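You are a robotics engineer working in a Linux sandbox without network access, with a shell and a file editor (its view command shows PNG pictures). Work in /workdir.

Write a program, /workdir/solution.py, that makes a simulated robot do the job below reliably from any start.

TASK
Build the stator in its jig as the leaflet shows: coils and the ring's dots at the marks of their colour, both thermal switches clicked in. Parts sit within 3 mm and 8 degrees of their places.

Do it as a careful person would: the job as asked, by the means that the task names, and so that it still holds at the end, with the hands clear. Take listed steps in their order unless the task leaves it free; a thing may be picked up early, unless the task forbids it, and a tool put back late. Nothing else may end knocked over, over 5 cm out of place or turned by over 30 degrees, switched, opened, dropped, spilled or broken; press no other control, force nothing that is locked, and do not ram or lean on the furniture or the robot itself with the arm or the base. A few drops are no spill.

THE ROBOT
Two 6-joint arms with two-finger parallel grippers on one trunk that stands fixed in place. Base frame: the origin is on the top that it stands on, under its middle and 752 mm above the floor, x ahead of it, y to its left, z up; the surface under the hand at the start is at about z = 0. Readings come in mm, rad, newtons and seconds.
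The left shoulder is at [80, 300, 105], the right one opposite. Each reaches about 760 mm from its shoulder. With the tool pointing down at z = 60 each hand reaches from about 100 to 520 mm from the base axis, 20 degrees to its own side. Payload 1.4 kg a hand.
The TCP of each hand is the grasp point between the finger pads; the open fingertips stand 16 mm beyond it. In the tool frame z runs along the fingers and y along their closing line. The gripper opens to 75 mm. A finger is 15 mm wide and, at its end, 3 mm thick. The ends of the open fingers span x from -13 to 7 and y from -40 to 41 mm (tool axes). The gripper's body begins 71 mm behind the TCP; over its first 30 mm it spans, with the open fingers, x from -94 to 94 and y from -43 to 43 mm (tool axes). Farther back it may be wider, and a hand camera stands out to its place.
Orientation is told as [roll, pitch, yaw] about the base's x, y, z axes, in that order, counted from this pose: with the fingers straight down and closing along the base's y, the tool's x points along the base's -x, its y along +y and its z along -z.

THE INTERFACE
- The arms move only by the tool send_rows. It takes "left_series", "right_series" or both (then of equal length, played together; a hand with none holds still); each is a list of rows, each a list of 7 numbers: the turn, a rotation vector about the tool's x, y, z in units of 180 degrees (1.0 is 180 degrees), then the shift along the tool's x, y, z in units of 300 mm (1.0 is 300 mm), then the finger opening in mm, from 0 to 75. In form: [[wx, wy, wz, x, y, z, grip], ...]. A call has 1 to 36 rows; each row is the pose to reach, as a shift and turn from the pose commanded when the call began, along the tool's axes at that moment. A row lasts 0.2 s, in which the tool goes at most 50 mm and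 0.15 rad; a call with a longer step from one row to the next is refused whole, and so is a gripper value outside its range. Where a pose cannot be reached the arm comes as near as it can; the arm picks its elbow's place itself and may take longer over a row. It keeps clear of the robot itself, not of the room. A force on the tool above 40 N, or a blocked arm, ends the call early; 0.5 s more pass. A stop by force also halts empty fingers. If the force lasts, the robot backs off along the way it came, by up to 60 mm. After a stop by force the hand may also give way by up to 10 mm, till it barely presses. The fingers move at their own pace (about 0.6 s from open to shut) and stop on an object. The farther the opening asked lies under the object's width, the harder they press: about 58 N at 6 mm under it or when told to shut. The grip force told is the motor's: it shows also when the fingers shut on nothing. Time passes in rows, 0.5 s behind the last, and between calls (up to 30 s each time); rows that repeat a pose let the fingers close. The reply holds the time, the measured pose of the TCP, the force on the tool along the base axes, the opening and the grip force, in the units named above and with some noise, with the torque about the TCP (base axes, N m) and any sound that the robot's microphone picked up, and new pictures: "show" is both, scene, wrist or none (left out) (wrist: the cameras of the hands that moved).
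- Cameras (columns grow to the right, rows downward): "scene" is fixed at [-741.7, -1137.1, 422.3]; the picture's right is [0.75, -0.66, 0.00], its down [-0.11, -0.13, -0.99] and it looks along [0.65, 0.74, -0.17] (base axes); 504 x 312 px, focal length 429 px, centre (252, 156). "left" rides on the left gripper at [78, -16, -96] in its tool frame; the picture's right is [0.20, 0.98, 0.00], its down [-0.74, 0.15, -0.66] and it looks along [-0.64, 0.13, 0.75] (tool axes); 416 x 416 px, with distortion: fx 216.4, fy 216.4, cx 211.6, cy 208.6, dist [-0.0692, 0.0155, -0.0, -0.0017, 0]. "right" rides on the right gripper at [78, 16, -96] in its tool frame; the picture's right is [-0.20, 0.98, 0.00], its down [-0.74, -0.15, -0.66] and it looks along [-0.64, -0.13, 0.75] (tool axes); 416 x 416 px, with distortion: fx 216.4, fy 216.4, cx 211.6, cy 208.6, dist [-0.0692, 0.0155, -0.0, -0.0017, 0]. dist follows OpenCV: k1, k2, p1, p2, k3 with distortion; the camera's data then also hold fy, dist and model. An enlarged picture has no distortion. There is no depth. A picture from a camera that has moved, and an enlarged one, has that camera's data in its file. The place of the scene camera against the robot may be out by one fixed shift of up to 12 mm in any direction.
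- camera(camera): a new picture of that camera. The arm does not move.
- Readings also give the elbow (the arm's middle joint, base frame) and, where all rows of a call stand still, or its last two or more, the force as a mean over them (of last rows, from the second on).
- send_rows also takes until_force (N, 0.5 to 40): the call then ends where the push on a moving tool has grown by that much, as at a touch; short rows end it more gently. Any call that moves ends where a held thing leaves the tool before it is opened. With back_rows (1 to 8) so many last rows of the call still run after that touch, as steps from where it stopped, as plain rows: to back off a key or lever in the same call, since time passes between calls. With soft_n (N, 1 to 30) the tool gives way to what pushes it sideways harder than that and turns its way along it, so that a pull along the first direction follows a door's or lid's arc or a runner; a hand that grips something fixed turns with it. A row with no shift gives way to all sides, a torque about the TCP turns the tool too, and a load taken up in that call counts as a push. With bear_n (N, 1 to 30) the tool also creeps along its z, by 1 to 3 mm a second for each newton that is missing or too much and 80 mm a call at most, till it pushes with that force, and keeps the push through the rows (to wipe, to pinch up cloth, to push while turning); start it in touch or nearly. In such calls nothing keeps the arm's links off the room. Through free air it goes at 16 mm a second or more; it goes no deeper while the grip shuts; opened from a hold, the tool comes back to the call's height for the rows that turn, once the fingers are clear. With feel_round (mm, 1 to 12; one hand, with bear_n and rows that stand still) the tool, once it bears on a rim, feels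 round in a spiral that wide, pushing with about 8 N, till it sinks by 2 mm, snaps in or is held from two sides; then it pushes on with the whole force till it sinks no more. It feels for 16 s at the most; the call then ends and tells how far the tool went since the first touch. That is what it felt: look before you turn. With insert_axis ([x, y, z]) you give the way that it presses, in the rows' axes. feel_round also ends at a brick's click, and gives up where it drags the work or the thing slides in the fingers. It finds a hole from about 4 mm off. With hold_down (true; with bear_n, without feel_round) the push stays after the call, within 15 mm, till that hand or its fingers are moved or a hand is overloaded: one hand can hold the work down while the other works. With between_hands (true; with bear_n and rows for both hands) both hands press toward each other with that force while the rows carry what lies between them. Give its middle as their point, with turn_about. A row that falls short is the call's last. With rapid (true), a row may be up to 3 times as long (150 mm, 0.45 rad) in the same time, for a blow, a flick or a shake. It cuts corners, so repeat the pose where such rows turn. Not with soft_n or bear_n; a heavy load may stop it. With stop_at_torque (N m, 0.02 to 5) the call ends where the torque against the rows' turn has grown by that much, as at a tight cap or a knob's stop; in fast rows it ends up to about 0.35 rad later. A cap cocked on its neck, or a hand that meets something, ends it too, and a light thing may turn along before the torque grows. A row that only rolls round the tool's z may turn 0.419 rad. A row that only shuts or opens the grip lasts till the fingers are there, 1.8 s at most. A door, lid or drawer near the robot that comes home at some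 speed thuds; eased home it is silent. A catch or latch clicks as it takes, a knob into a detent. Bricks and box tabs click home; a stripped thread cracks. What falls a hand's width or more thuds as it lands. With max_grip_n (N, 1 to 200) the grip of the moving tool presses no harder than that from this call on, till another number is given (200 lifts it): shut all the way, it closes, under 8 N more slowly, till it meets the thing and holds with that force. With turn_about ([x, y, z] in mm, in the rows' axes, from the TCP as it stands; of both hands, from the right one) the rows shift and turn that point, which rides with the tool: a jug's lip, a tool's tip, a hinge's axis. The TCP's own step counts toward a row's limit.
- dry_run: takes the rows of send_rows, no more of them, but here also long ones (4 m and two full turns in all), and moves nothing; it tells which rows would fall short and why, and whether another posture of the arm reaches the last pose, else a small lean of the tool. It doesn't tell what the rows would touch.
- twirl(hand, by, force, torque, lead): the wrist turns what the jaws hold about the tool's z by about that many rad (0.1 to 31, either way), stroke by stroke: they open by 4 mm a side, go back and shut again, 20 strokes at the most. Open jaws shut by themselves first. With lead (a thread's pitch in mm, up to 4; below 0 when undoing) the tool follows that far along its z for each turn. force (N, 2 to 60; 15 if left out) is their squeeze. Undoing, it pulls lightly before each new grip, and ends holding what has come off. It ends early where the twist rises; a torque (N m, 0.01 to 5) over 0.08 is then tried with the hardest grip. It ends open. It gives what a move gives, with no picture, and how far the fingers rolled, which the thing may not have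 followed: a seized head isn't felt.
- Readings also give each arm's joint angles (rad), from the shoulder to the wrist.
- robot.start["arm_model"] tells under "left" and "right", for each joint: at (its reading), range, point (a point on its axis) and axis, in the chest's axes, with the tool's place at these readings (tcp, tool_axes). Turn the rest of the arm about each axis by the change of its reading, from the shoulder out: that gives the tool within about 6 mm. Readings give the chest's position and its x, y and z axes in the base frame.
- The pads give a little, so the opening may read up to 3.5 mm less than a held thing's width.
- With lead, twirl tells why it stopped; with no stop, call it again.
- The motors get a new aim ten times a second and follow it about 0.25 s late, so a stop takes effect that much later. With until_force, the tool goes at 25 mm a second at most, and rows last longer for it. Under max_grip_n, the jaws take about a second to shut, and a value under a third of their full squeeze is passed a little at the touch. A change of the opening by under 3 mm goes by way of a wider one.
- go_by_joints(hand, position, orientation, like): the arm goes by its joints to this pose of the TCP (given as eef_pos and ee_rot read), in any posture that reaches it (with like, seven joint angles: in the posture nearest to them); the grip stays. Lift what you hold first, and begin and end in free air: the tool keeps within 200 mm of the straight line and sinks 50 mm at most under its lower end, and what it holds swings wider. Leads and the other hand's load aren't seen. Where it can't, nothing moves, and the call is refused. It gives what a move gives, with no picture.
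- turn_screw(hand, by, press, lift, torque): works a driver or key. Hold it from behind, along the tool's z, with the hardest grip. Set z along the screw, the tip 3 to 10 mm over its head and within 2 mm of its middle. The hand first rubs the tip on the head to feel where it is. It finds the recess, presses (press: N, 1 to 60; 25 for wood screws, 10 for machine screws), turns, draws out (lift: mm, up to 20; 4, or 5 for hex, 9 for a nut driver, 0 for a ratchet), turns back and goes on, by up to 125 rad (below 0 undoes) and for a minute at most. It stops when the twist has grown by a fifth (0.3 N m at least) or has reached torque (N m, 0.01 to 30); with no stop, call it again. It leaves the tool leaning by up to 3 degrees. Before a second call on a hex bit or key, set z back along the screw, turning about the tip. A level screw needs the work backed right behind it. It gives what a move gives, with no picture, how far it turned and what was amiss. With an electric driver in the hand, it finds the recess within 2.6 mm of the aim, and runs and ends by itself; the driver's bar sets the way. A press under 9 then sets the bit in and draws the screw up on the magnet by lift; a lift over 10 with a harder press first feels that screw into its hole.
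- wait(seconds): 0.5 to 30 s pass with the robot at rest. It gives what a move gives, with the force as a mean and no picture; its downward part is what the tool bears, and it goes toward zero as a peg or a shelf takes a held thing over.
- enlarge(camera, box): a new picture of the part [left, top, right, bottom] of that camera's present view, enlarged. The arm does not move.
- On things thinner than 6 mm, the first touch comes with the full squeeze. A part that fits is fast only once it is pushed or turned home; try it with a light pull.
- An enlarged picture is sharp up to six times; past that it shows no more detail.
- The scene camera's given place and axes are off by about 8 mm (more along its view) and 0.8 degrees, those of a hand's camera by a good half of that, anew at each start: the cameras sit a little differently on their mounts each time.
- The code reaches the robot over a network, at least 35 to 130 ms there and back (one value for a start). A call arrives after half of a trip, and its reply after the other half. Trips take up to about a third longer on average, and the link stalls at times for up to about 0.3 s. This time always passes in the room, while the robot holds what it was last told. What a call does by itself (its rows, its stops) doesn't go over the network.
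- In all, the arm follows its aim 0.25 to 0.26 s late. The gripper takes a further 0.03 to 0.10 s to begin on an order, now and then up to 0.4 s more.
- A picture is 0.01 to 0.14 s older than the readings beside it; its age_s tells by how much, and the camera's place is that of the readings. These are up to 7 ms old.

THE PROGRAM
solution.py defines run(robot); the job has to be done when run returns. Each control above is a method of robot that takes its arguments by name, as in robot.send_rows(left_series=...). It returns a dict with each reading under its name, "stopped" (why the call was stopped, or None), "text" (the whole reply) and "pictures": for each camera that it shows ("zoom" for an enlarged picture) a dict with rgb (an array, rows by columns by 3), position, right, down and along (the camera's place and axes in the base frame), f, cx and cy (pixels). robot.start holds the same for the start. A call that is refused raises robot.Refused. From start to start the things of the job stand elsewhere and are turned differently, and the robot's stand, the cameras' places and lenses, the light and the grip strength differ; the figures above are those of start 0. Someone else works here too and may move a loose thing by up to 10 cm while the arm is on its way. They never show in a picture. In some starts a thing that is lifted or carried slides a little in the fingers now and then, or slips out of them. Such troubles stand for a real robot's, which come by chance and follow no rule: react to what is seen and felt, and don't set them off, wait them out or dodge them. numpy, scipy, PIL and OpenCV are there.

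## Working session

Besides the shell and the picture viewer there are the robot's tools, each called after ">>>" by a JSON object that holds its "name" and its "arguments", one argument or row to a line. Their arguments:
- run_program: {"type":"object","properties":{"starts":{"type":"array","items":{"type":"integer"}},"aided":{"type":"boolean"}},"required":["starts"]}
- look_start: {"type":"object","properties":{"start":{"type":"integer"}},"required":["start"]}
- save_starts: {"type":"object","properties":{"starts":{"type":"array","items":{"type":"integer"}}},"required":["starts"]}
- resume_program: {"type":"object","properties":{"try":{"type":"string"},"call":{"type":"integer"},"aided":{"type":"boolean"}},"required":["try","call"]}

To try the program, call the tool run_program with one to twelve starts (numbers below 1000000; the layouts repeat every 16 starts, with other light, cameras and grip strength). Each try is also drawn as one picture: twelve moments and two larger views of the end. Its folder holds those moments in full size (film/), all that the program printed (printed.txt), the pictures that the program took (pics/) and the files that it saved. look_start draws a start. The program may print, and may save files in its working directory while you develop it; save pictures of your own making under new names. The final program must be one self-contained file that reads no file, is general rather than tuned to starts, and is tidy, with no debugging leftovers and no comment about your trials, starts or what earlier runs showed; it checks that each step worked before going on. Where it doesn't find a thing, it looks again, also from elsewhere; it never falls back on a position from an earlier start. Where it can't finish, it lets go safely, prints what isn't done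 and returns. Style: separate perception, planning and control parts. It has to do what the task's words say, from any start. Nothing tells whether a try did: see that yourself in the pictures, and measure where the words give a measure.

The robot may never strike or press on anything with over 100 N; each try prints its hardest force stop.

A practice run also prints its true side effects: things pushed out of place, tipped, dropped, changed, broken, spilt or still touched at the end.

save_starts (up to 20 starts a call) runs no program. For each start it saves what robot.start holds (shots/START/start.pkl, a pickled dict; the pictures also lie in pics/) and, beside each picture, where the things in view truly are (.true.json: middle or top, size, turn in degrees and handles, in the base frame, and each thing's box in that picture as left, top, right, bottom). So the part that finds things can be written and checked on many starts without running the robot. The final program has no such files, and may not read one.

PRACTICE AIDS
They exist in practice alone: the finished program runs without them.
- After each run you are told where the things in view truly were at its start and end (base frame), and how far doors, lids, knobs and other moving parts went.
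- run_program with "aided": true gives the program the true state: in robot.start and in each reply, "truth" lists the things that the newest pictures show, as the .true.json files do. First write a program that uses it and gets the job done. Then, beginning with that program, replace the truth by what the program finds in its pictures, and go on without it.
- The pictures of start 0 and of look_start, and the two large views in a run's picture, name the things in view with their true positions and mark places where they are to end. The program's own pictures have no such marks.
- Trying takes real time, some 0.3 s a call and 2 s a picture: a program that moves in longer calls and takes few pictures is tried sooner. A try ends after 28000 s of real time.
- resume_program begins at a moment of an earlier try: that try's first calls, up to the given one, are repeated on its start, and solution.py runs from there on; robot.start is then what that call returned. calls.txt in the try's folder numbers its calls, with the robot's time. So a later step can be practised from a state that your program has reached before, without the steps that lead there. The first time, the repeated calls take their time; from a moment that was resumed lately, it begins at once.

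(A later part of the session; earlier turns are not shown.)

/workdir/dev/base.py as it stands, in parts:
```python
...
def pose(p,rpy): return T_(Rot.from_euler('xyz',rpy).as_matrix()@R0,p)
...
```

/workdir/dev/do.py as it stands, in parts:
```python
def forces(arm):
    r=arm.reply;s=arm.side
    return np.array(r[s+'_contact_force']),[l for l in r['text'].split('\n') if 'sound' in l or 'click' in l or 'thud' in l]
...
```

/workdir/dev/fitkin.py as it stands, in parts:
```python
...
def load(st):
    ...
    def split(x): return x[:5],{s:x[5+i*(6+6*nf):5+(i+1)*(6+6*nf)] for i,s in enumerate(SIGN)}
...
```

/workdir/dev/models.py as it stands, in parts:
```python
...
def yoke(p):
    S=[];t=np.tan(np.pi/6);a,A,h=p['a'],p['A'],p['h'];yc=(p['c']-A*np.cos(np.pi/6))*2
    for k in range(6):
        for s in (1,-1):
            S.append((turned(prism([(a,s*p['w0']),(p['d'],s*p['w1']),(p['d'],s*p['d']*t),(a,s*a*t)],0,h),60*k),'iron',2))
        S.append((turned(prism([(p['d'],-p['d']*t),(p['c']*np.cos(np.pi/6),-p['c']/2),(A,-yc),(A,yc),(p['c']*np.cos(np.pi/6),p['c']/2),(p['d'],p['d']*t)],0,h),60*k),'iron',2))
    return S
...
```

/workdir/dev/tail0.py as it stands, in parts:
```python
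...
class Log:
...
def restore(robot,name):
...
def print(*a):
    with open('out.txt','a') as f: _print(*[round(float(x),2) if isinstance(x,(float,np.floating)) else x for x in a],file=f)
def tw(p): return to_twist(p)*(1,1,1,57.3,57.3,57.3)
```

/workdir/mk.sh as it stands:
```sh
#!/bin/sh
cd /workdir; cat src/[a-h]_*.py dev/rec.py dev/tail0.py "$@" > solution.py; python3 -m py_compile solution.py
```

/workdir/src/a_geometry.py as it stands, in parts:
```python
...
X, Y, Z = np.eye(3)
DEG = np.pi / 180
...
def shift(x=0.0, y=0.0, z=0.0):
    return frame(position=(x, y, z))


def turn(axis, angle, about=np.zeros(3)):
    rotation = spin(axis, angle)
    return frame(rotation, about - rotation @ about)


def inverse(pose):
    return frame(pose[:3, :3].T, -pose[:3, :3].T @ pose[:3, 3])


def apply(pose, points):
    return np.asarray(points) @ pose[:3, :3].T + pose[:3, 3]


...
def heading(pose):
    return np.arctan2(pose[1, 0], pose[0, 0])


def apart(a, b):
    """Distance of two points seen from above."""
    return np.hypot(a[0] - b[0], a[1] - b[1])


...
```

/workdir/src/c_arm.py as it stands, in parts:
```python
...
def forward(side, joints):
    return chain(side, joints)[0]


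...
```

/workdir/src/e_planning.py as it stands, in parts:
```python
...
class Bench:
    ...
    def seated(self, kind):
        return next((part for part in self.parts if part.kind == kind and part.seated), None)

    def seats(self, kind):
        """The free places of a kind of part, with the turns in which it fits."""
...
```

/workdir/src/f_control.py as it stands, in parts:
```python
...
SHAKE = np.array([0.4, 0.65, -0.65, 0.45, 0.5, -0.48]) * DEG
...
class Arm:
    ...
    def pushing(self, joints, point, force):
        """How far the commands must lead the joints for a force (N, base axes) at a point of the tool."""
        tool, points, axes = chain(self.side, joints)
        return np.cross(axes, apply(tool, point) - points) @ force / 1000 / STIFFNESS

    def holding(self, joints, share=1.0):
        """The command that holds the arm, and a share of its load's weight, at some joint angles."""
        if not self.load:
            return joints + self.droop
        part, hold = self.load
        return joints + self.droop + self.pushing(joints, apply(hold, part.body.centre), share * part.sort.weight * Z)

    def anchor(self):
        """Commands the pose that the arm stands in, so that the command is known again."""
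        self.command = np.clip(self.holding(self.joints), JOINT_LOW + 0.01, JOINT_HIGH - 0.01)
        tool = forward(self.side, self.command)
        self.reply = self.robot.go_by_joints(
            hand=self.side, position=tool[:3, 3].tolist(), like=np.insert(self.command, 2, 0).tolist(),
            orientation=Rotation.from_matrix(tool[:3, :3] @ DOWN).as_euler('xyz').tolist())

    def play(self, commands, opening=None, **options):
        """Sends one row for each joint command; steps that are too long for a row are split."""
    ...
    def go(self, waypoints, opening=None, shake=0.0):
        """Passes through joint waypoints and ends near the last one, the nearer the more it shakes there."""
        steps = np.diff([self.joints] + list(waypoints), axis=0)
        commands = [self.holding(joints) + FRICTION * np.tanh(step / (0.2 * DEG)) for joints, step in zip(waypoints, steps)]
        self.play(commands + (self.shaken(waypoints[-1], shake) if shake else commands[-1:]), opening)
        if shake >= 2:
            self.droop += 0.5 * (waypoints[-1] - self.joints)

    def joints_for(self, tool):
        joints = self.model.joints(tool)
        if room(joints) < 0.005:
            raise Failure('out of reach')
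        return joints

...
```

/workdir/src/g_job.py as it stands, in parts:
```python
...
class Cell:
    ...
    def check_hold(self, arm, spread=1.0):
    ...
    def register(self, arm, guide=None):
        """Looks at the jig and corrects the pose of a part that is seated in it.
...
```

```bash
cd /workdir && cat runs/021_start0/out.txt | cut -c1-300 | sed 's/  */ /g'
```

```text
 hold 0.72 [ 0.55 -0.14 0.08 0.23 0. 0.92] width 11.5
start [-1.86 -1.72 40.54 0.04 0.2 -0.82] [-0.5 -0.2 -1. ]
-- 0 0
low [-1.32 -0.34 22.74 -0.16 -0.03 0.09] [ 1.1 -0.8 -0.3]
above [ 0.49 -2.08 22.71 -0.08 0.3 0.16] [-2.7 2.7 -3.8]
slid [-0.13 -3.76 19.11 -0.87 0.61 0.24] [0.3 0.1 2.9]
-- 0 1
low [-1.01 -0.99 24.49 -0.16 0.11 0.32] [-1.1 1.6 -2.1]
above [ 0.49 1.26 23.49 -0.08 0.01 0.15] [-1.4 0.8 -2.2]
slid [-0.87 0.01 12.02 -0.04 0.37 0.16] [-0.8 0.5 -1.3]
-- 0 -1
low [-1.64 -4.04 24.75 -0.32 0.31 0.18] [-2.1 0.9 -1.5]
above [-0.43 -1.72 20.81 -0.03 0.1 0.01] [ 0.6 -0.1 -1.2]
slid [-0.79 -3.14 19.05 -0.77 0.71 0.24] [ 0.2 -0.6 3. ]
-- 0 2
low [-0.42 1.08 22.84 -0. 0.16 0.11] [-0.8 1. -3.1]
above [ 0.64 0.44 22.1 -0.02 0.04 0.07] [-1.6 1.9 -2.7]
slid [-1.23 -1.32 19.05 -0.97 0.63 0.12] [-2. 1. 0.2]
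-- 0 -2
low [-2.07 -3.27 24.41 -0.08 0.16 -0.01] [-0.4 0.4 -0.4]
above [ 0.53 -3.4 21.89 0.23 0.23 0.23] [ 0. -1.7 -1.3]
slid [-0.41 -4.02 19.06 -0.49 0.78 0.14] [ 0.5 -1.3 4.6]
-- 0 3
low [-0.25 0.4 21.71 -0.07 0.08 0.34] [-1.5 1.2 -3.3]
above [ 0.54 2.47 21.4 0.21 0.08 0.23] [ 1.3 -2. -1.1]
slid [ 0.06 0.52 10.77 -0.17 0.29 -0.13] [ 0.6 1.2 -1.3]
-- 0 -3
low [-1.35 -5.35 25.57 -0.2 0.23 0.23] [ 1.2 -1.2 -1.7]
above [-0.94 -4.19 21.09 0.18 0.18 0.09] [ 0. -0.1 -1.1]
slid [-0.44 -4.05 19.06 -0.75 0.74 0.01] [-0.8 -0.5 2. ]
-- -1.5 0
low [-0.84 -1.63 25.09 -0.05 0.11 0.23] [ 0.6 0.4 -0.8]
above [-2.65 -2.02 21.74 -0.16 0.31 0.06] [ 0. 0.9 -1.1]
slid [-2.15 -2.62 19.09 -0.76 0.88 0.23] [-1. 0.6 2.3]
-- 1.5 0
low [-0.54 -2.09 23.8 -0.13 0.01 0.13] [ 1.4 -0.9 0. ]
above [ 0.6 -1.94 24.05 -0.21 0.54 0.12] [ 0.2 -0.4 -0.8]
slid [-0.04 -2.46 19. -0.91 0.74 0.01] [-1.9 1.1 -0.5]
-- 0 0
low [-1.45 -1.62 21.87 -0.01 0.13 -0. ] [-1. -0.6 -1.7]
above [ 0.45 -0.72 22.32 0.07 0.19 0.11] [ 0.1 0.3 -1.2]
slid [-0.64 -3.38 19.06 -0.94 0.76 0.16] [-3.2 2.1 -0.2]
-- 0 0
low [-0.97 -1.54 23.83 -0.19 0.23 0.23] [-0.6 -0.1 -1.4]
above [-0.24 -2.6 22.34 -0.04 0.16 0.17] [ 2. -2.7 -0.2]
slid [ 0.12 -3.18 18.99 -0.84 0.61 0.13] [-0.6 0.6 1.5]
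-- 0 0
low [-0.03 -2.46 23.68 -0.14 0.07 0.23] [-1.7 0.4 -1.9]
above [-0.18 -2.38 22.17 -0. 0.11 0.08] [ 0. 0.2 -2. ]
slid [-0.71 -2.2 18.99 -0.88 0.63 -0.06] [-0.7 0.5 1.4]
 hold 0.61 [ 0.32 -0.12 -1.33 -0.57 0.12 0.09] width 11.4
```

```bash
cd /workdir && cat > dev/x4.py <<'EOF'
def run(robot):
    robot=Log(robot);robot.n=162
    cell=restore(robot,'/workdir/runs/019_start0/state162.pkl');b=cell.bench;arm=cell.arms['left'];yoke=b.seated('yoke')
    yoke.pose=shift(*yoke.pose[:2,3],16.6)@turn(Z,heading(yoke.pose));arm.droop*=0
    cell.check_hold(arm);cell.register(arm,yoke);cell.register(arm,yoke)
    seat=min(b.seats('red'),key=lambda s:apart(s[:3,3],arm.tool[:3,3]));goal=seat@shift(-1,0,45)
    q=arm.joints_for(goal@inverse(arm.load[1]));up=arm.joints_for(shift(z=10)@goal@inverse(arm.load[1]))-q;print(up/DEG)
    sg=np.sign(up);c=arm.holding(q)
    def state(tag):
        w,tool=cell.register(arm)
        print(tag,(arm.joints-q)/DEG,tw(inverse(w@goal)@tool@arm.load[1])[:3],tw(inverse(goal)@w@goal)[:3])
    F=abs(SHAKE)*sg
    for name,rows in (('step2',[c+2*F]*3+[c-F]*4),('step3',[c+3*F]*3+[c-F]*4),('ramp',[c+3*F]*3+[c+F*a for a in (1,0,-.5,-.8,-1,-1,-1)]),('pre',[c-2*F]*2+[c+2.5*F]*2+[c-F]*2+[c]*2)):
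        for k in range(6): arm.play(rows);state(name)
EOF
./mk.sh dev/do.py dev/x4.py
```

```text
(no output)
```

>>> {"name": "resume_program", "arguments": {
  "try": "runs/019_start0",
  "call": 162
}}

```text
start 0: the program ran to its end; ended at 341 s after 51 calls; force stops 0; side effects: ss coil is still touched; picture: runs/022_start0/film.png
truly, at the start (base frame, mm): stator yoke middle [411.0, 198.0, 14.0], turned -94.0 degrees; red coil middle [177.0, 90.0, 32.0], turned 35.0 degrees; slot wedge middle [400.0, -130.0, 33.0], turned 0.0 degrees; yellow coil middle [402.0, 425.0, 32.0], turned 76.0 degrees; slot wedge middle [400.0, -166.0, 33.0], turned 0.0 degrees; blue coil middle [204.0, 248.0, 32.0], turned 138.0 degrees; slot wedge middle [400.0, -202.0, 33.0], turned 0.0 degrees; red coil middle [397.0, 333.0, 32.0], turned -31.0 degrees; slot wedge middle [400.0, -238.0, 33.0], turned 0.0 degrees; yellow coil middle [280.0, 263.0, 32.0], turned -1.0 degrees; slot wedge middle [400.0, -274.0, 33.0], turned 0.0 degrees; blue coil middle [330.0, 326.0, 32.0], turned 78.0 degrees; slot wedge middle [400.0, -310.0, 33.0], turned 0.0 degrees; link ring middle [188.0, -112.0, 12.0], turned -120.0 degrees; thermal switch middle [293.0, -284.0, 12.0], turned 45.0 degrees; wire spool middle [700.0, -420.0, 50.0], turned -82.0 degrees
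truly, at the end (base frame, mm): stator yoke middle [330.0, 41.0, 31.0], turned -150.0 degrees; red coil middle [331.0, 74.0, 91.0], turned 91.0 degrees; slot wedge middle [400.0, -130.0, 33.0], turned 0.0 degrees; yellow coil middle [402.0, 425.0, 32.0], turned 76.0 degrees; slot wedge middle [400.0, -166.0, 33.0], turned 0.0 degrees; blue coil middle [204.0, 248.0, 32.0], turned 138.0 degrees; slot wedge middle [400.0, -202.0, 33.0], turned 0.0 degrees; red coil middle [397.0, 333.0, 32.0], turned -31.0 degrees; slot wedge middle [400.0, -238.0, 33.0], turned 0.0 degrees; yellow coil middle [280.0, 263.0, 32.0], turned -1.0 degrees; slot wedge middle [400.0, -274.0, 33.0], turned 0.0 degrees; blue coil middle [330.0, 326.0, 32.0], turned 78.0 degrees; slot wedge middle [400.0, -310.0, 33.0], turned 0.0 degrees; link ring middle [188.0, -112.0, 12.0], turned -120.0 degrees; thermal switch middle [288.0, -163.0, 12.0], turned -88.0 degrees; thermal switch middle [293.0, -284.0, 12.0], turned 45.0 degrees
```

```bash
cd /workdir && cat runs/022_start0/out.txt | cut -c1-300
```

```text
 hold 0.7 [ 0.49 -0.14  0.13  0.28  0.2   0.97] width 11.5
[-0.01  0.23 -2.6   2.37 -0.   -0.01]
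step2 [ 0.12  0.32  0.33 -0.16  0.23 -0.14] [ 1.17 -0.65 -3.28] [0.09 0.18 0.08]
step2 [0.05 0.34 0.1  0.05 0.14 0.3 ] [ 1.45 -0.56 -2.33] [-0.11  0.11 -0.07]
step2 [-0.07  0.15  0.52 -0.21  0.01  0.18] [ 1.81 -0.25 -3.2 ] [ 0.03 -0.01  0.05]
step2 [-0.11  0.27  0.39 -0.12  0.1   0.18] [ 2.29 -0.77 -3.33] [-0.22  0.1  -0.01]
step2 [-0.08  0.38 -0.04  0.21  0.09  0.05] [ 1.86 -0.78 -1.99] [ 0.11  0.16 -0.24]
step2 [ 0.04  0.32  0.42 -0.04  0.11  0.15] [ 2.09  0.17 -3.71] [-0.1   0.04  0.01]
step3 [ 0.02  0.23  0.49 -0.17  0.09  0.03] [ 1.85 -0.13 -3.54] [-0.04  0.13  0.06]
step3 [ 0.08  0.15  0.6  -0.11  0.02  0.08] [ 1.81  0.9  -3.33] [ 0.06  0.02 -0.13]
step3 [ 0.13 -0.07  0.53 -0.04  0.04  0.15] [ 1.55  1.09 -1.85] [0.07 0.1  0.04]
step3 [ 0.32  0.15  0.63 -0.17  0.24  0.44] [ 1.24  1.85 -3.74] [-0.28  0.47  0.16]
step3 [ 0.35  0.28  0.39 -0.15  0.1   0.25] [-0.08  1.45 -3.4 ] [-0.31  0.06  0.18]
step3 [0.21 0.1  0.42 0.03 0.09 0.04] [ 1.18  0.84 -2.44] [-0.01  0.02  0.  ]
ramp [ 0.13 -0.04  0.57 -0.08 -0.2   0.09] [ 0.52  1.73 -2.14] [0.03 0.13 0.09]
ramp [ 0.21  0.25  0.24 -0.02  0.16  0.06] [ 0.79  0.33 -2.45] [ 0.18 -0.1  -0.03]
ramp [ 0.09  0.17  0.54 -0.14 -0.08 -0.02] [ 1.13  1.27 -3.47] [-0.13  0.03 -0.07]
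ramp [ 0.14  0.4  -0.15  0.31 -0.07  0.14] [ 0.47  0.63 -1.58] [-0.11 -0.09  0.18]
ramp [-0.01  0.67 -0.35  0.38 -0.19 -0.03] [ 0.34 -0.27 -2.48] [-0.06  0.05 -0.04]
ramp [ 0.13  0.31  0.36 -0.03 -0.    0.36] [ 1.    1.09 -3.42] [0.1  0.11 0.04]
pre [ 0.02  0.37  0.43 -0.34  0.16  0.04] [ 0.9  -0.61 -3.73] [-0.82  1.   -0.24]
pre [ 0.11  0.55  0.14 -0.08  0.03  0.28] [ 0.87 -0.19 -3.82] [-1.28  1.45 -0.23]
pre [-0.04  0.33  0.23  0.07 -0.06  0.13] [ 1.42  0.3  -3.06] [-0.2   0.13  0.05]
pre [-0.19  0.35  0.16  0.09 -0.11  0.09] [ 1.86 -0.28 -2.79] [ 0.07 -0.12 -0.04]
pre [ 0.19  0.25  0.59 -0.04  0.09  0.34] [ 2.17  1.63 -4.13] [-1.63  1.2   0.1 ]
pre [-0.13  0.28  0.27  0.02 -0.08 -0.07] [ 2.06 -0.6  -2.98] [-0.15  0.09  0.07]
```

```bash
cd /workdir && cat > dev/x4.py <<'EOF'
def run(robot):
    robot=Log(robot);robot.n=162
    cell=restore(robot,'/workdir/runs/019_start0/state162.pkl');b=cell.bench;arm=cell.arms['left'];yoke=b.seated('yoke')
    yoke.pose=shift(*yoke.pose[:2,3],16.6)@turn(Z,heading(yoke.pose));arm.droop*=0
    cell.check_hold(arm);cell.register(arm,yoke);cell.register(arm,yoke)
    seat=min(b.seats('red'),key=lambda s:apart(s[:3,3],arm.tool[:3,3]));H=inverse(arm.load[1])
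    def state(tag,see=False):
        w,tool=cell.register(arm,yoke) if see else (np.eye(4),arm.tool)
        print(tag,tw(inverse(w@seat)@tool@arm.load[1]),forces(arm)[0]@seat[:3,:3])
    Q=lambda *o:arm.joints_for(seat@shift(*o)@H)
    foot=apply(arm.load[1],(14,0,9))
    arm.go([Q(-1.5,0,z) for z in (36,32,28,24)])
    for N,dy in ((4,2.5),(4,-2.5),(7,2.5)):
        print('-- sweep',N,dy)
        arm.go([Q(-0.5,dy,23)],shake=1.6);state('above',1)
        q=Q(-0.5,dy,19)
        P=lambda fx,fy,n:arm.holding(q)+arm.pushing(q,foot,seat[:3,:3]@(fx,fy,-n))
        arm.play([P(0,0,n) for n in (0,1,2,N,N,N)]);state('touch',1)
        for f in (0.5,1,1.5,2,2.5,3,3.5,4):
            arm.play([P(0,-np.sign(dy)*f,N)]*2);state(f)
        state('end',1)
        arm.go([Q(0,0,z) for z in (15,20,25)])
    for dy in (2.5,-2.5):
        print('-- feel',dy)
        arm.go([Q(-0.5,dy,23)],shake=1.6);state('above',1)
        arm.play([arm.command]*3,bear_n=6,feel_round=4,insert_axis=(-Z@forward('left',arm.command)[:3,:3]).tolist())
        print(arm.reply['text'][:60],[l for l in arm.reply['text'].split('\n') if not l.startswith(('left_','right','chest','t:'))]);state('end',1)
        arm.anchor();state('anchored',1)
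        arm.go([Q(0,0,z) for z in (5,10,15,20,25)])
EOF
./mk.sh dev/do.py dev/x4.py
```

```text
(no output)
```

>>> {"name": "resume_program", "arguments": {
  "try": "runs/019_start0",
  "call": 162
}}

```text
start 0: the program crashed; ended at 355 s after 49 calls; force stops 0; side effects: ss coil is still touched; picture: runs/023_start0/film.png
truly, at the start (base frame, mm): stator yoke middle [411.0, 198.0, 14.0], turned -94.0 degrees; red coil middle [177.0, 90.0, 32.0], turned 35.0 degrees; slot wedge middle [400.0, -130.0, 33.0], turned 0.0 degrees; yellow coil middle [402.0, 425.0, 32.0], turned 76.0 degrees; slot wedge middle [400.0, -166.0, 33.0], turned 0.0 degrees; blue coil middle [204.0, 248.0, 32.0], turned 138.0 degrees; slot wedge middle [400.0, -202.0, 33.0], turned 0.0 degrees; red coil middle [397.0, 333.0, 32.0], turned -31.0 degrees; slot wedge middle [400.0, -238.0, 33.0], turned 0.0 degrees; yellow coil middle [280.0, 263.0, 32.0], turned -1.0 degrees; slot wedge middle [400.0, -274.0, 33.0], turned 0.0 degrees; blue coil middle [330.0, 326.0, 32.0], turned 78.0 degrees; slot wedge middle [400.0, -310.0, 33.0], turned 0.0 degrees; link ring middle [188.0, -112.0, 12.0], turned -120.0 degrees; thermal switch middle [293.0, -284.0, 12.0], turned 45.0 degrees; wire spool middle [700.0, -420.0, 50.0], turned -82.0 degrees
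truly, at the end (base frame, mm): stator yoke middle [330.0, 41.0, 31.0], turned -150.0 degrees; red coil middle [330.0, 72.0, 40.0], turned 91.0 degrees; slot wedge middle [400.0, -130.0, 33.0], turned 0.0 degrees; yellow coil middle [402.0, 425.0, 32.0], turned 76.0 degrees; slot wedge middle [400.0, -166.0, 33.0], turned 0.0 degrees; blue coil middle [204.0, 248.0, 32.0], turned 138.0 degrees; slot wedge middle [400.0, -202.0, 33.0], turned 0.0 degrees; red coil middle [397.0, 333.0, 32.0], turned -31.0 degrees; slot wedge middle [400.0, -238.0, 33.0], turned 0.0 degrees; yellow coil middle [280.0, 263.0, 32.0], turned -1.0 degrees; slot wedge middle [400.0, -274.0, 33.0], turned 0.0 degrees; blue coil middle [330.0, 326.0, 32.0], turned 78.0 degrees; slot wedge middle [400.0, -310.0, 33.0], turned 0.0 degrees; link ring middle [188.0, -112.0, 12.0], turned -120.0 degrees; thermal switch middle [288.0, -163.0, 12.0], turned -88.0 degrees; thermal switch middle [293.0, -284.0, 12.0], turned 45.0 degrees
Traceback (most recent call last):
  File "solution.py", line 1522, in run
    arm.play([arm.command]*3,bear_n=6,feel_round=4,insert_axis=(-Z@forward('left',arm.command)[:3,:3]).tolist())
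    ~~~~~~~~^^^^^^^^^^^^^^^^^^^^^^^^^^^^^^^^^^^^^^^^^^^^^^^^^^^^^^^^^^^^^^^^^^^^^^^^^^^^^^^^^^^^^^^^^^^^^^^^^^^^
  File "solution.py", line 1147, in play
    raise Failure(self.reply['stopped'])
<run_path>.Failure: stopped in row 3 (left hand): it sank and bears again, or is held from two sides; the commanded pose is now the measured one
```

```bash
cd /workdir && cat runs/023_start0/out.txt | cut -c1-600| sed 's/  */ /g'
```

```text
 hold 0.72 [ 0.53 -0.14 0.08 0.28 0.08 1. ] width 11.5
-- sweep 4 2.5
above [ 0.58 3.55 21.24 0.36 -0.25 -0.02] [ 2.09 3.17 -2.4 ]
touch [-0.3 2.57 19.04 0.18 -0.03 -0.02] [-1.14 -1.74 3.5 ]
0.5 [-0.42 2.98 18.95 0.3 -0.03 0.15] [0.68 0.62 2.2 ]
1 [-0.57 2.85 18.96 0.2 -0.02 -0.01] [-0.61 0.28 3.1 ]
1.5 [-1.69 3.26 18.88 -0.02 -0.01 -0.18] [-0.3 -0.11 3.3 ]
2 [-0.98 2.14 18.99 -0.02 -0.01 -0.05] [0.48 0.72 2.5 ]
2.5 [-2.07 -0.69 18.59 -0.69 0.06 0.05] [ 0.09 0.2 -0.6 ]
3 [-1.86 -1.1 18.49 -0.69 0.06 0.05] [0.05 1.5 1.3 ]
3.5 [-1.96 -1.07 18.38 -0.69 0.06 0.04] [1.22 2.34 1.5 ]
4 [-1.96 -1.22 18.02 -0.79 0.1 0.06] [0.7 2.83 1.5 ]
end [-1.26 -0.79 18.01 -0.64 0.11 0.02] [0.7 2.83 1.5 ]
-- sweep 4 -2.5
above [-0.8 -0.76 19.33 0.45 -0.32 -0.17] [ 0.02 -0.5 -1.3 ]
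touch [-1.74 -1.8 18.97 0.25 -0.17 -0.17] [-0.59 -0.22 3.4 ]
0.5 [-2.19 -0.33 18.87 0.25 0.06 -0.18] [-2.44 -1.68 4.6 ]
1 [-2.37 -0.03 18.86 0.29 0.07 -0.2 ] [-0.19 -0.31 3.4 ]
1.5 [-1.51 -0.21 18.84 0.28 -0.04 -0.14] [-0.54 -1.72 2.7 ]
2 [-0.45 -0.61 18.82 0.51 -0.05 0.03] [-0.28 -0.71 2.5 ]
2.5 [-1.12 0.92 18.69 0.5 -0.17 -0.29] [-0.34 -1.71 4.5 ]
3 [-0.36 1.74 18.73 0.79 -0.28 -0.03] [-0.44 -1.82 3.3 ]
3.5 [ 1.24 3.95 17.05 1.24 -0.45 0.05] [-0.46 -4.02 1.3 ]
4 [ 2.05 4.31 16.7 1.47 -0.56 0.15] [-0.1 -2.91 2. ]
end [ 0.54 1.23 16.85 1.1 -0.49 0.08] [-0.1 -2.91 2. ]
-- sweep 7 2.5
above [ 0.29 3.19 20.66 0.39 -0.24 0.17] [-1.53 -2.05 -0.6 ]
touch [ 0.07 2.96 18.95 0.34 -0.23 0.17] [-0.99 -0.23 6. ]
0.5 [ 0.31 3.38 18.51 0.45 -0.16 0.27] [0.38 0.61 5.2 ]
1 [-0.72 3.89 18.51 0.36 -0.15 0.09] [-0.59 -0.42 6.8 ]
1.5 [-1.12 3.92 18.32 0.27 -0.12 0.07] [0.6 0.02 6.7 ]
2 [-0.83 3.31 18.37 0.1 -0.01 0.09] [0.03 2. 6.1 ]
2.5 [-0.77 2.82 18.79 -0.01 -0. 0.16] [0.26 1.11 5.9 ]
3 [-0.78 2.26 18.8 -0.07 -0. 0.11] [1.02 2.44 4.2 ]
3.5 [-0.99 -0.74 10.97 -0.14 -0.64 -0.14] [ 0.61 2.52 -0.2 ]
4 [-0.81 -0.67 9.99 -0.13 -0.65 -0.14] [-0.17 1.9 -0.4 ]
end [-0.11 -0.53 10.27 -0.03 -0.63 -0.18] [-0.17 1.9 -0.4 ]
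-- feel 2.5
above [-0.69 3.14 21.95 0.19 -0.16 -0.14] [-0.21 0.29 -1.1 ]
```

```bash
cd /workdir && cat > dev/x4.py <<'EOF'
def feel(arm,**k):
    t=arm.reply['t'];t0=time.time()
    try: arm.play([arm.command]*3,insert_axis=(-Z@arm.tool[:3,:3]).tolist(),**k)
    except Failure as e: print(str(e)[:150])
    print(round(arm.reply['t']-t,1),round(time.time()-t0,1),[l[:200] for l in arm.reply['text'].split('\n') if not l.startswith(('left','right','chest','t:','stopped'))])
def run(robot):
    robot=Log(robot);robot.n=162
    cell=restore(robot,'/workdir/runs/019_start0/state162.pkl');b=cell.bench;arm=cell.arms['left'];yoke=b.seated('yoke')
    yoke.pose=shift(*yoke.pose[:2,3],16.6)@turn(Z,heading(yoke.pose));arm.droop*=0
    cell.check_hold(arm);cell.register(arm,yoke);cell.register(arm,yoke)
    seat=min(b.seats('red'),key=lambda s:apart(s[:3,3],arm.tool[:3,3]));H=inverse(arm.load[1])
    def state(tag,see=False):
        w,tool=cell.register(arm,yoke) if see else (np.eye(4),arm.tool)
        print(tag,tw(inverse(w@seat)@tool@arm.load[1]),forces(arm)[0]@seat[:3,:3],(arm.command-arm.joints)/DEG)
    Q=lambda *o:arm.joints_for(seat@shift(*o)@H)
    arm.go([Q(-1.5,0,z) for z in (36,32,28,24)])
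    for dx,dy,n,r in ((0,2,6,4),(0,-2,6,4),(-2,2,6,4),(-2,-2,6,4),(0,3.5,6,5),(0,-3.5,6,5),(0,1.5,4,3),(0,-1.5,4,3),(-1,2,8,6),(-1,-2,8,6)):
        print('-- feel',dx,dy,n,r)
        arm.go([Q(dx,dy,23)],shake=1.6);state('above',1)
        feel(arm,bear_n=n,feel_round=r);state('end',1)
        arm.go([Q(0,0,z) for z in (5,10,15,20,25)])
    cell.check_hold(arm)
EOF
./mk.sh dev/do.py dev/x4.py
```

```text
(no output)
```

>>> {"name": "resume_program", "arguments": {
  "try": "runs/019_start0",
  "call": 162
}}

```text
start 0: the program ran to its end; ended at 516 s after 55 calls; force stops 0; side effects: ss coil is still touched; picture: runs/024_start0/film.png
truly, at the start (base frame, mm): stator yoke middle [411.0, 198.0, 14.0], turned -94.0 degrees; red coil middle [177.0, 90.0, 32.0], turned 35.0 degrees; slot wedge middle [400.0, -130.0, 33.0], turned 0.0 degrees; yellow coil middle [402.0, 425.0, 32.0], turned 76.0 degrees; slot wedge middle [400.0, -166.0, 33.0], turned 0.0 degrees; blue coil middle [204.0, 248.0, 32.0], turned 138.0 degrees; slot wedge middle [400.0, -202.0, 33.0], turned 0.0 degrees; red coil middle [397.0, 333.0, 32.0], turned -31.0 degrees; slot wedge middle [400.0, -238.0, 33.0], turned 0.0 degrees; yellow coil middle [280.0, 263.0, 32.0], turned -1.0 degrees; slot wedge middle [400.0, -274.0, 33.0], turned 0.0 degrees; blue coil middle [330.0, 326.0, 32.0], turned 78.0 degrees; slot wedge middle [400.0, -310.0, 33.0], turned 0.0 degrees; link ring middle [188.0, -112.0, 12.0], turned -120.0 degrees; thermal switch middle [293.0, -284.0, 12.0], turned 45.0 degrees; wire spool middle [700.0, -420.0, 50.0], turned -82.0 degrees
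truly, at the end (base frame, mm): stator yoke middle [330.0, 40.0, 33.0], turned -149.0 degrees; red coil middle [328.0, 73.0, 41.0], turned 91.0 degrees; slot wedge middle [400.0, -130.0, 33.0], turned 0.0 degrees; yellow coil middle [402.0, 425.0, 32.0], turned 76.0 degrees; slot wedge middle [400.0, -166.0, 33.0], turned 0.0 degrees; blue coil middle [204.0, 248.0, 32.0], turned 138.0 degrees; slot wedge middle [400.0, -202.0, 33.0], turned 0.0 degrees; red coil middle [397.0, 333.0, 32.0], turned -31.0 degrees; slot wedge middle [400.0, -238.0, 33.0], turned 0.0 degrees; yellow coil middle [280.0, 263.0, 32.0], turned -1.0 degrees; slot wedge middle [400.0, -274.0, 33.0], turned 0.0 degrees; blue coil middle [330.0, 326.0, 32.0], turned 78.0 degrees; slot wedge middle [400.0, -310.0, 33.0], turned 0.0 degrees; link ring middle [188.0, -112.0, 12.0], turned -120.0 degrees; thermal switch middle [288.0, -163.0, 12.0], turned -88.0 degrees; thermal switch middle [293.0, -284.0, 12.0], turned 45.0 degrees
```

```bash
cd /workdir && cat runs/024_start0/out.txt | cut -c1-600| sed 's/  */ /g'
```

```text
 hold 0.7 [ 0.49 -0.14 0.13 0.28 0.2 0.97] width 11.5
-- feel 0 2 6 4
above [ 0.83 2.79 21.22 0.26 -0.17 0.13] [ 0.74 1.83 -1.6 ] [ 0.03 -0.35 -0.44 0.11 0.22 -0.11]
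stopped in row 3 (left hand): it sank and bears again, or is held from two sides; the commanded pose is now the measured one
12.8 10.4 ['the left tool went since the first touch: [2.9, 0.8, -28.1]']
end [-1.27 0.01 -8.89 0.83 2.02 -0.37] [0.16 1.21 1.8 ] [0. 0. 0. 0. 0. 0.]
-- feel 0 -2 6 4
above [-0.65 -3.53 21.87 -0.16 -0.04 -0.06] [ 0.11 -0.4 -1.1 ] [-0. -0.43 -0.19 0.35 -0.07 0.04]
17.7 14.6 ['the left tool went since the first touch: [0.4, -0.7, -0.2]']
end [-2.58 -4.31 18.19 -0.52 0.97 0.57] [-2.23 -2.18 7.6 ] [ 0.08 0.27 -2.07 2.58 0.33 -0.51]
-- feel -2 2 6 4
above [-6.16 -4.5 16.56 -1.83 1.18 -0.01] [0.32 2.31 3.3 ] [ 0.04 0.59 -2.91 4.05 -0.25 -0.11]
17.1 14.6 ['the left tool went since the first touch: [0.5, -0.5, 0.0]']
end [-7.05 -4.83 16.49 -1.71 1.47 0.2 ] [-1.56 -1.25 6.4 ] [-0.05 0.65 -3.02 4.24 0.08 -0.16]
-- feel -2 -2 6 4
above [-7.5 -4.84 16.33 -1.5 1.51 -0.11] [-2.25 -1.38 7.6 ] [-0.2 1.06 -3.63 4.33 0.18 -0.24]
17.1 14.7 ['the left tool went since the first touch: [0.6, -0.6, 0.0]']
end [-8.47 -5.35 16.34 -1.47 1.74 0.54] [-1.37 -0.95 5.9 ] [-0.21 1.07 -3.68 4.6 0.28 -0.84]
-- feel 0 3.5 6 5
above [-8.13 -5. 16.35 -3.16 1.88 -0.19] [-0.31 0.19 5.7 ] [-0.47 1.48 -4.29 6.02 -0.68 -0.29]
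17.1 13.5 ['the left tool went since the first touch: [-1.3, -0.8, -0.3]']
end [-8.27 -5.27 16.11 -4.48 1.3 0.09] [-2.43 -2.18 5.7 ] [-1.41 2.22 -5.47 7.11 -1.98 -1.15]
-- feel 0 -3.5 6 5
above [-5.97 -0.59 5.91 -1.99 1.1 -0.25] [ 0.7 0.12 -1.8 ] [-1.35 1.97 -7.23 7.17 -0.49 -1.1 ]
17.7 15.6 ['the left tool went since the first touch: [0.9, 1.4, -7.2]']
end [-6.04 -0.45 -1.87 -1.09 2.39 -0.13] [ 1.71 -0.34 4.8 ] [-0.51 1.96 -9. 9.12 1.11 -0.47]
-- feel 0 1.5 4 3
above [-5.53 -1.25 -2.88 -2.23 1.97 0.06] [ 0.73 -0.98 5.3 ] [-0.56 1.65 -8.85 9.8 0.14 -0.48]
17.1 15.4 ['the left tool went since the first touch: [-0.2, 0.4, -1.0]']
end [-4.36 -1.66 -3.83 -2.7 1.33 0.37] [ 0.92 -0.67 1.9 ] [-0.72 1.7 -9.2 10.1 -0.71 -1.02]
-- feel 0 -1.5 4 3
above [-3.92 -0.95 -7.5 -1.55 1.21 0.05] [-0.34 -1.71 1.5 ] [-0.68 1.23 -9.29 9.73 -0.05 -0.69]
17.3 16.7 ['the left tool went since the first touch: [-0.2, -0.1, -2.2]']
end [-4.16 -0.81 -9.72 -1.65 1.4 0.06] [-1.21 -2.54 5.7 ] [ -0.79 1.39 -10.05 10.56 0.06 -0.61]
-- feel -1 2 8 6
above [-4.3 -1.32 -9.62 -2.71 1.7 0.22] [1.5 0.05 1.8 ] [ -0.51 1.96 -10.84 11.69 -0.34 -0.56]
17.5 15.9 ['the left tool went since the first touch: [-2.0, 0.1, 0.7]']
end [-3.29 -3.02 -8.69 -5.87 1.1 1.29] [ 0.51 -6.09 5.9 ] [ -2.07 4. -13.72 14.55 -3.38 -2.65]
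-- feel -1 -2 8 6
above [-3.28 -2.73 -9.24 -5.27 1.57 1.43] [ 1.61 -3.25 4.7 ] [ -1.97 4.57 -14.63 14.78 -2.63 -2.86]
17.1 16.7 ['the left tool went since the first touch: [-1.5, 0.8, 0.8]']
end [-3.3 -3.72 -8.16 -7.45 2.37 1.67] [-2.47 -6.69 6.5 ] [ -2.48 6.87 -17.63 17.45 -3.73 -3.38]
 hold 0.5 [-0.87 0.32 -0.25 2.15 4.25 0.4 ] width 11.8
```

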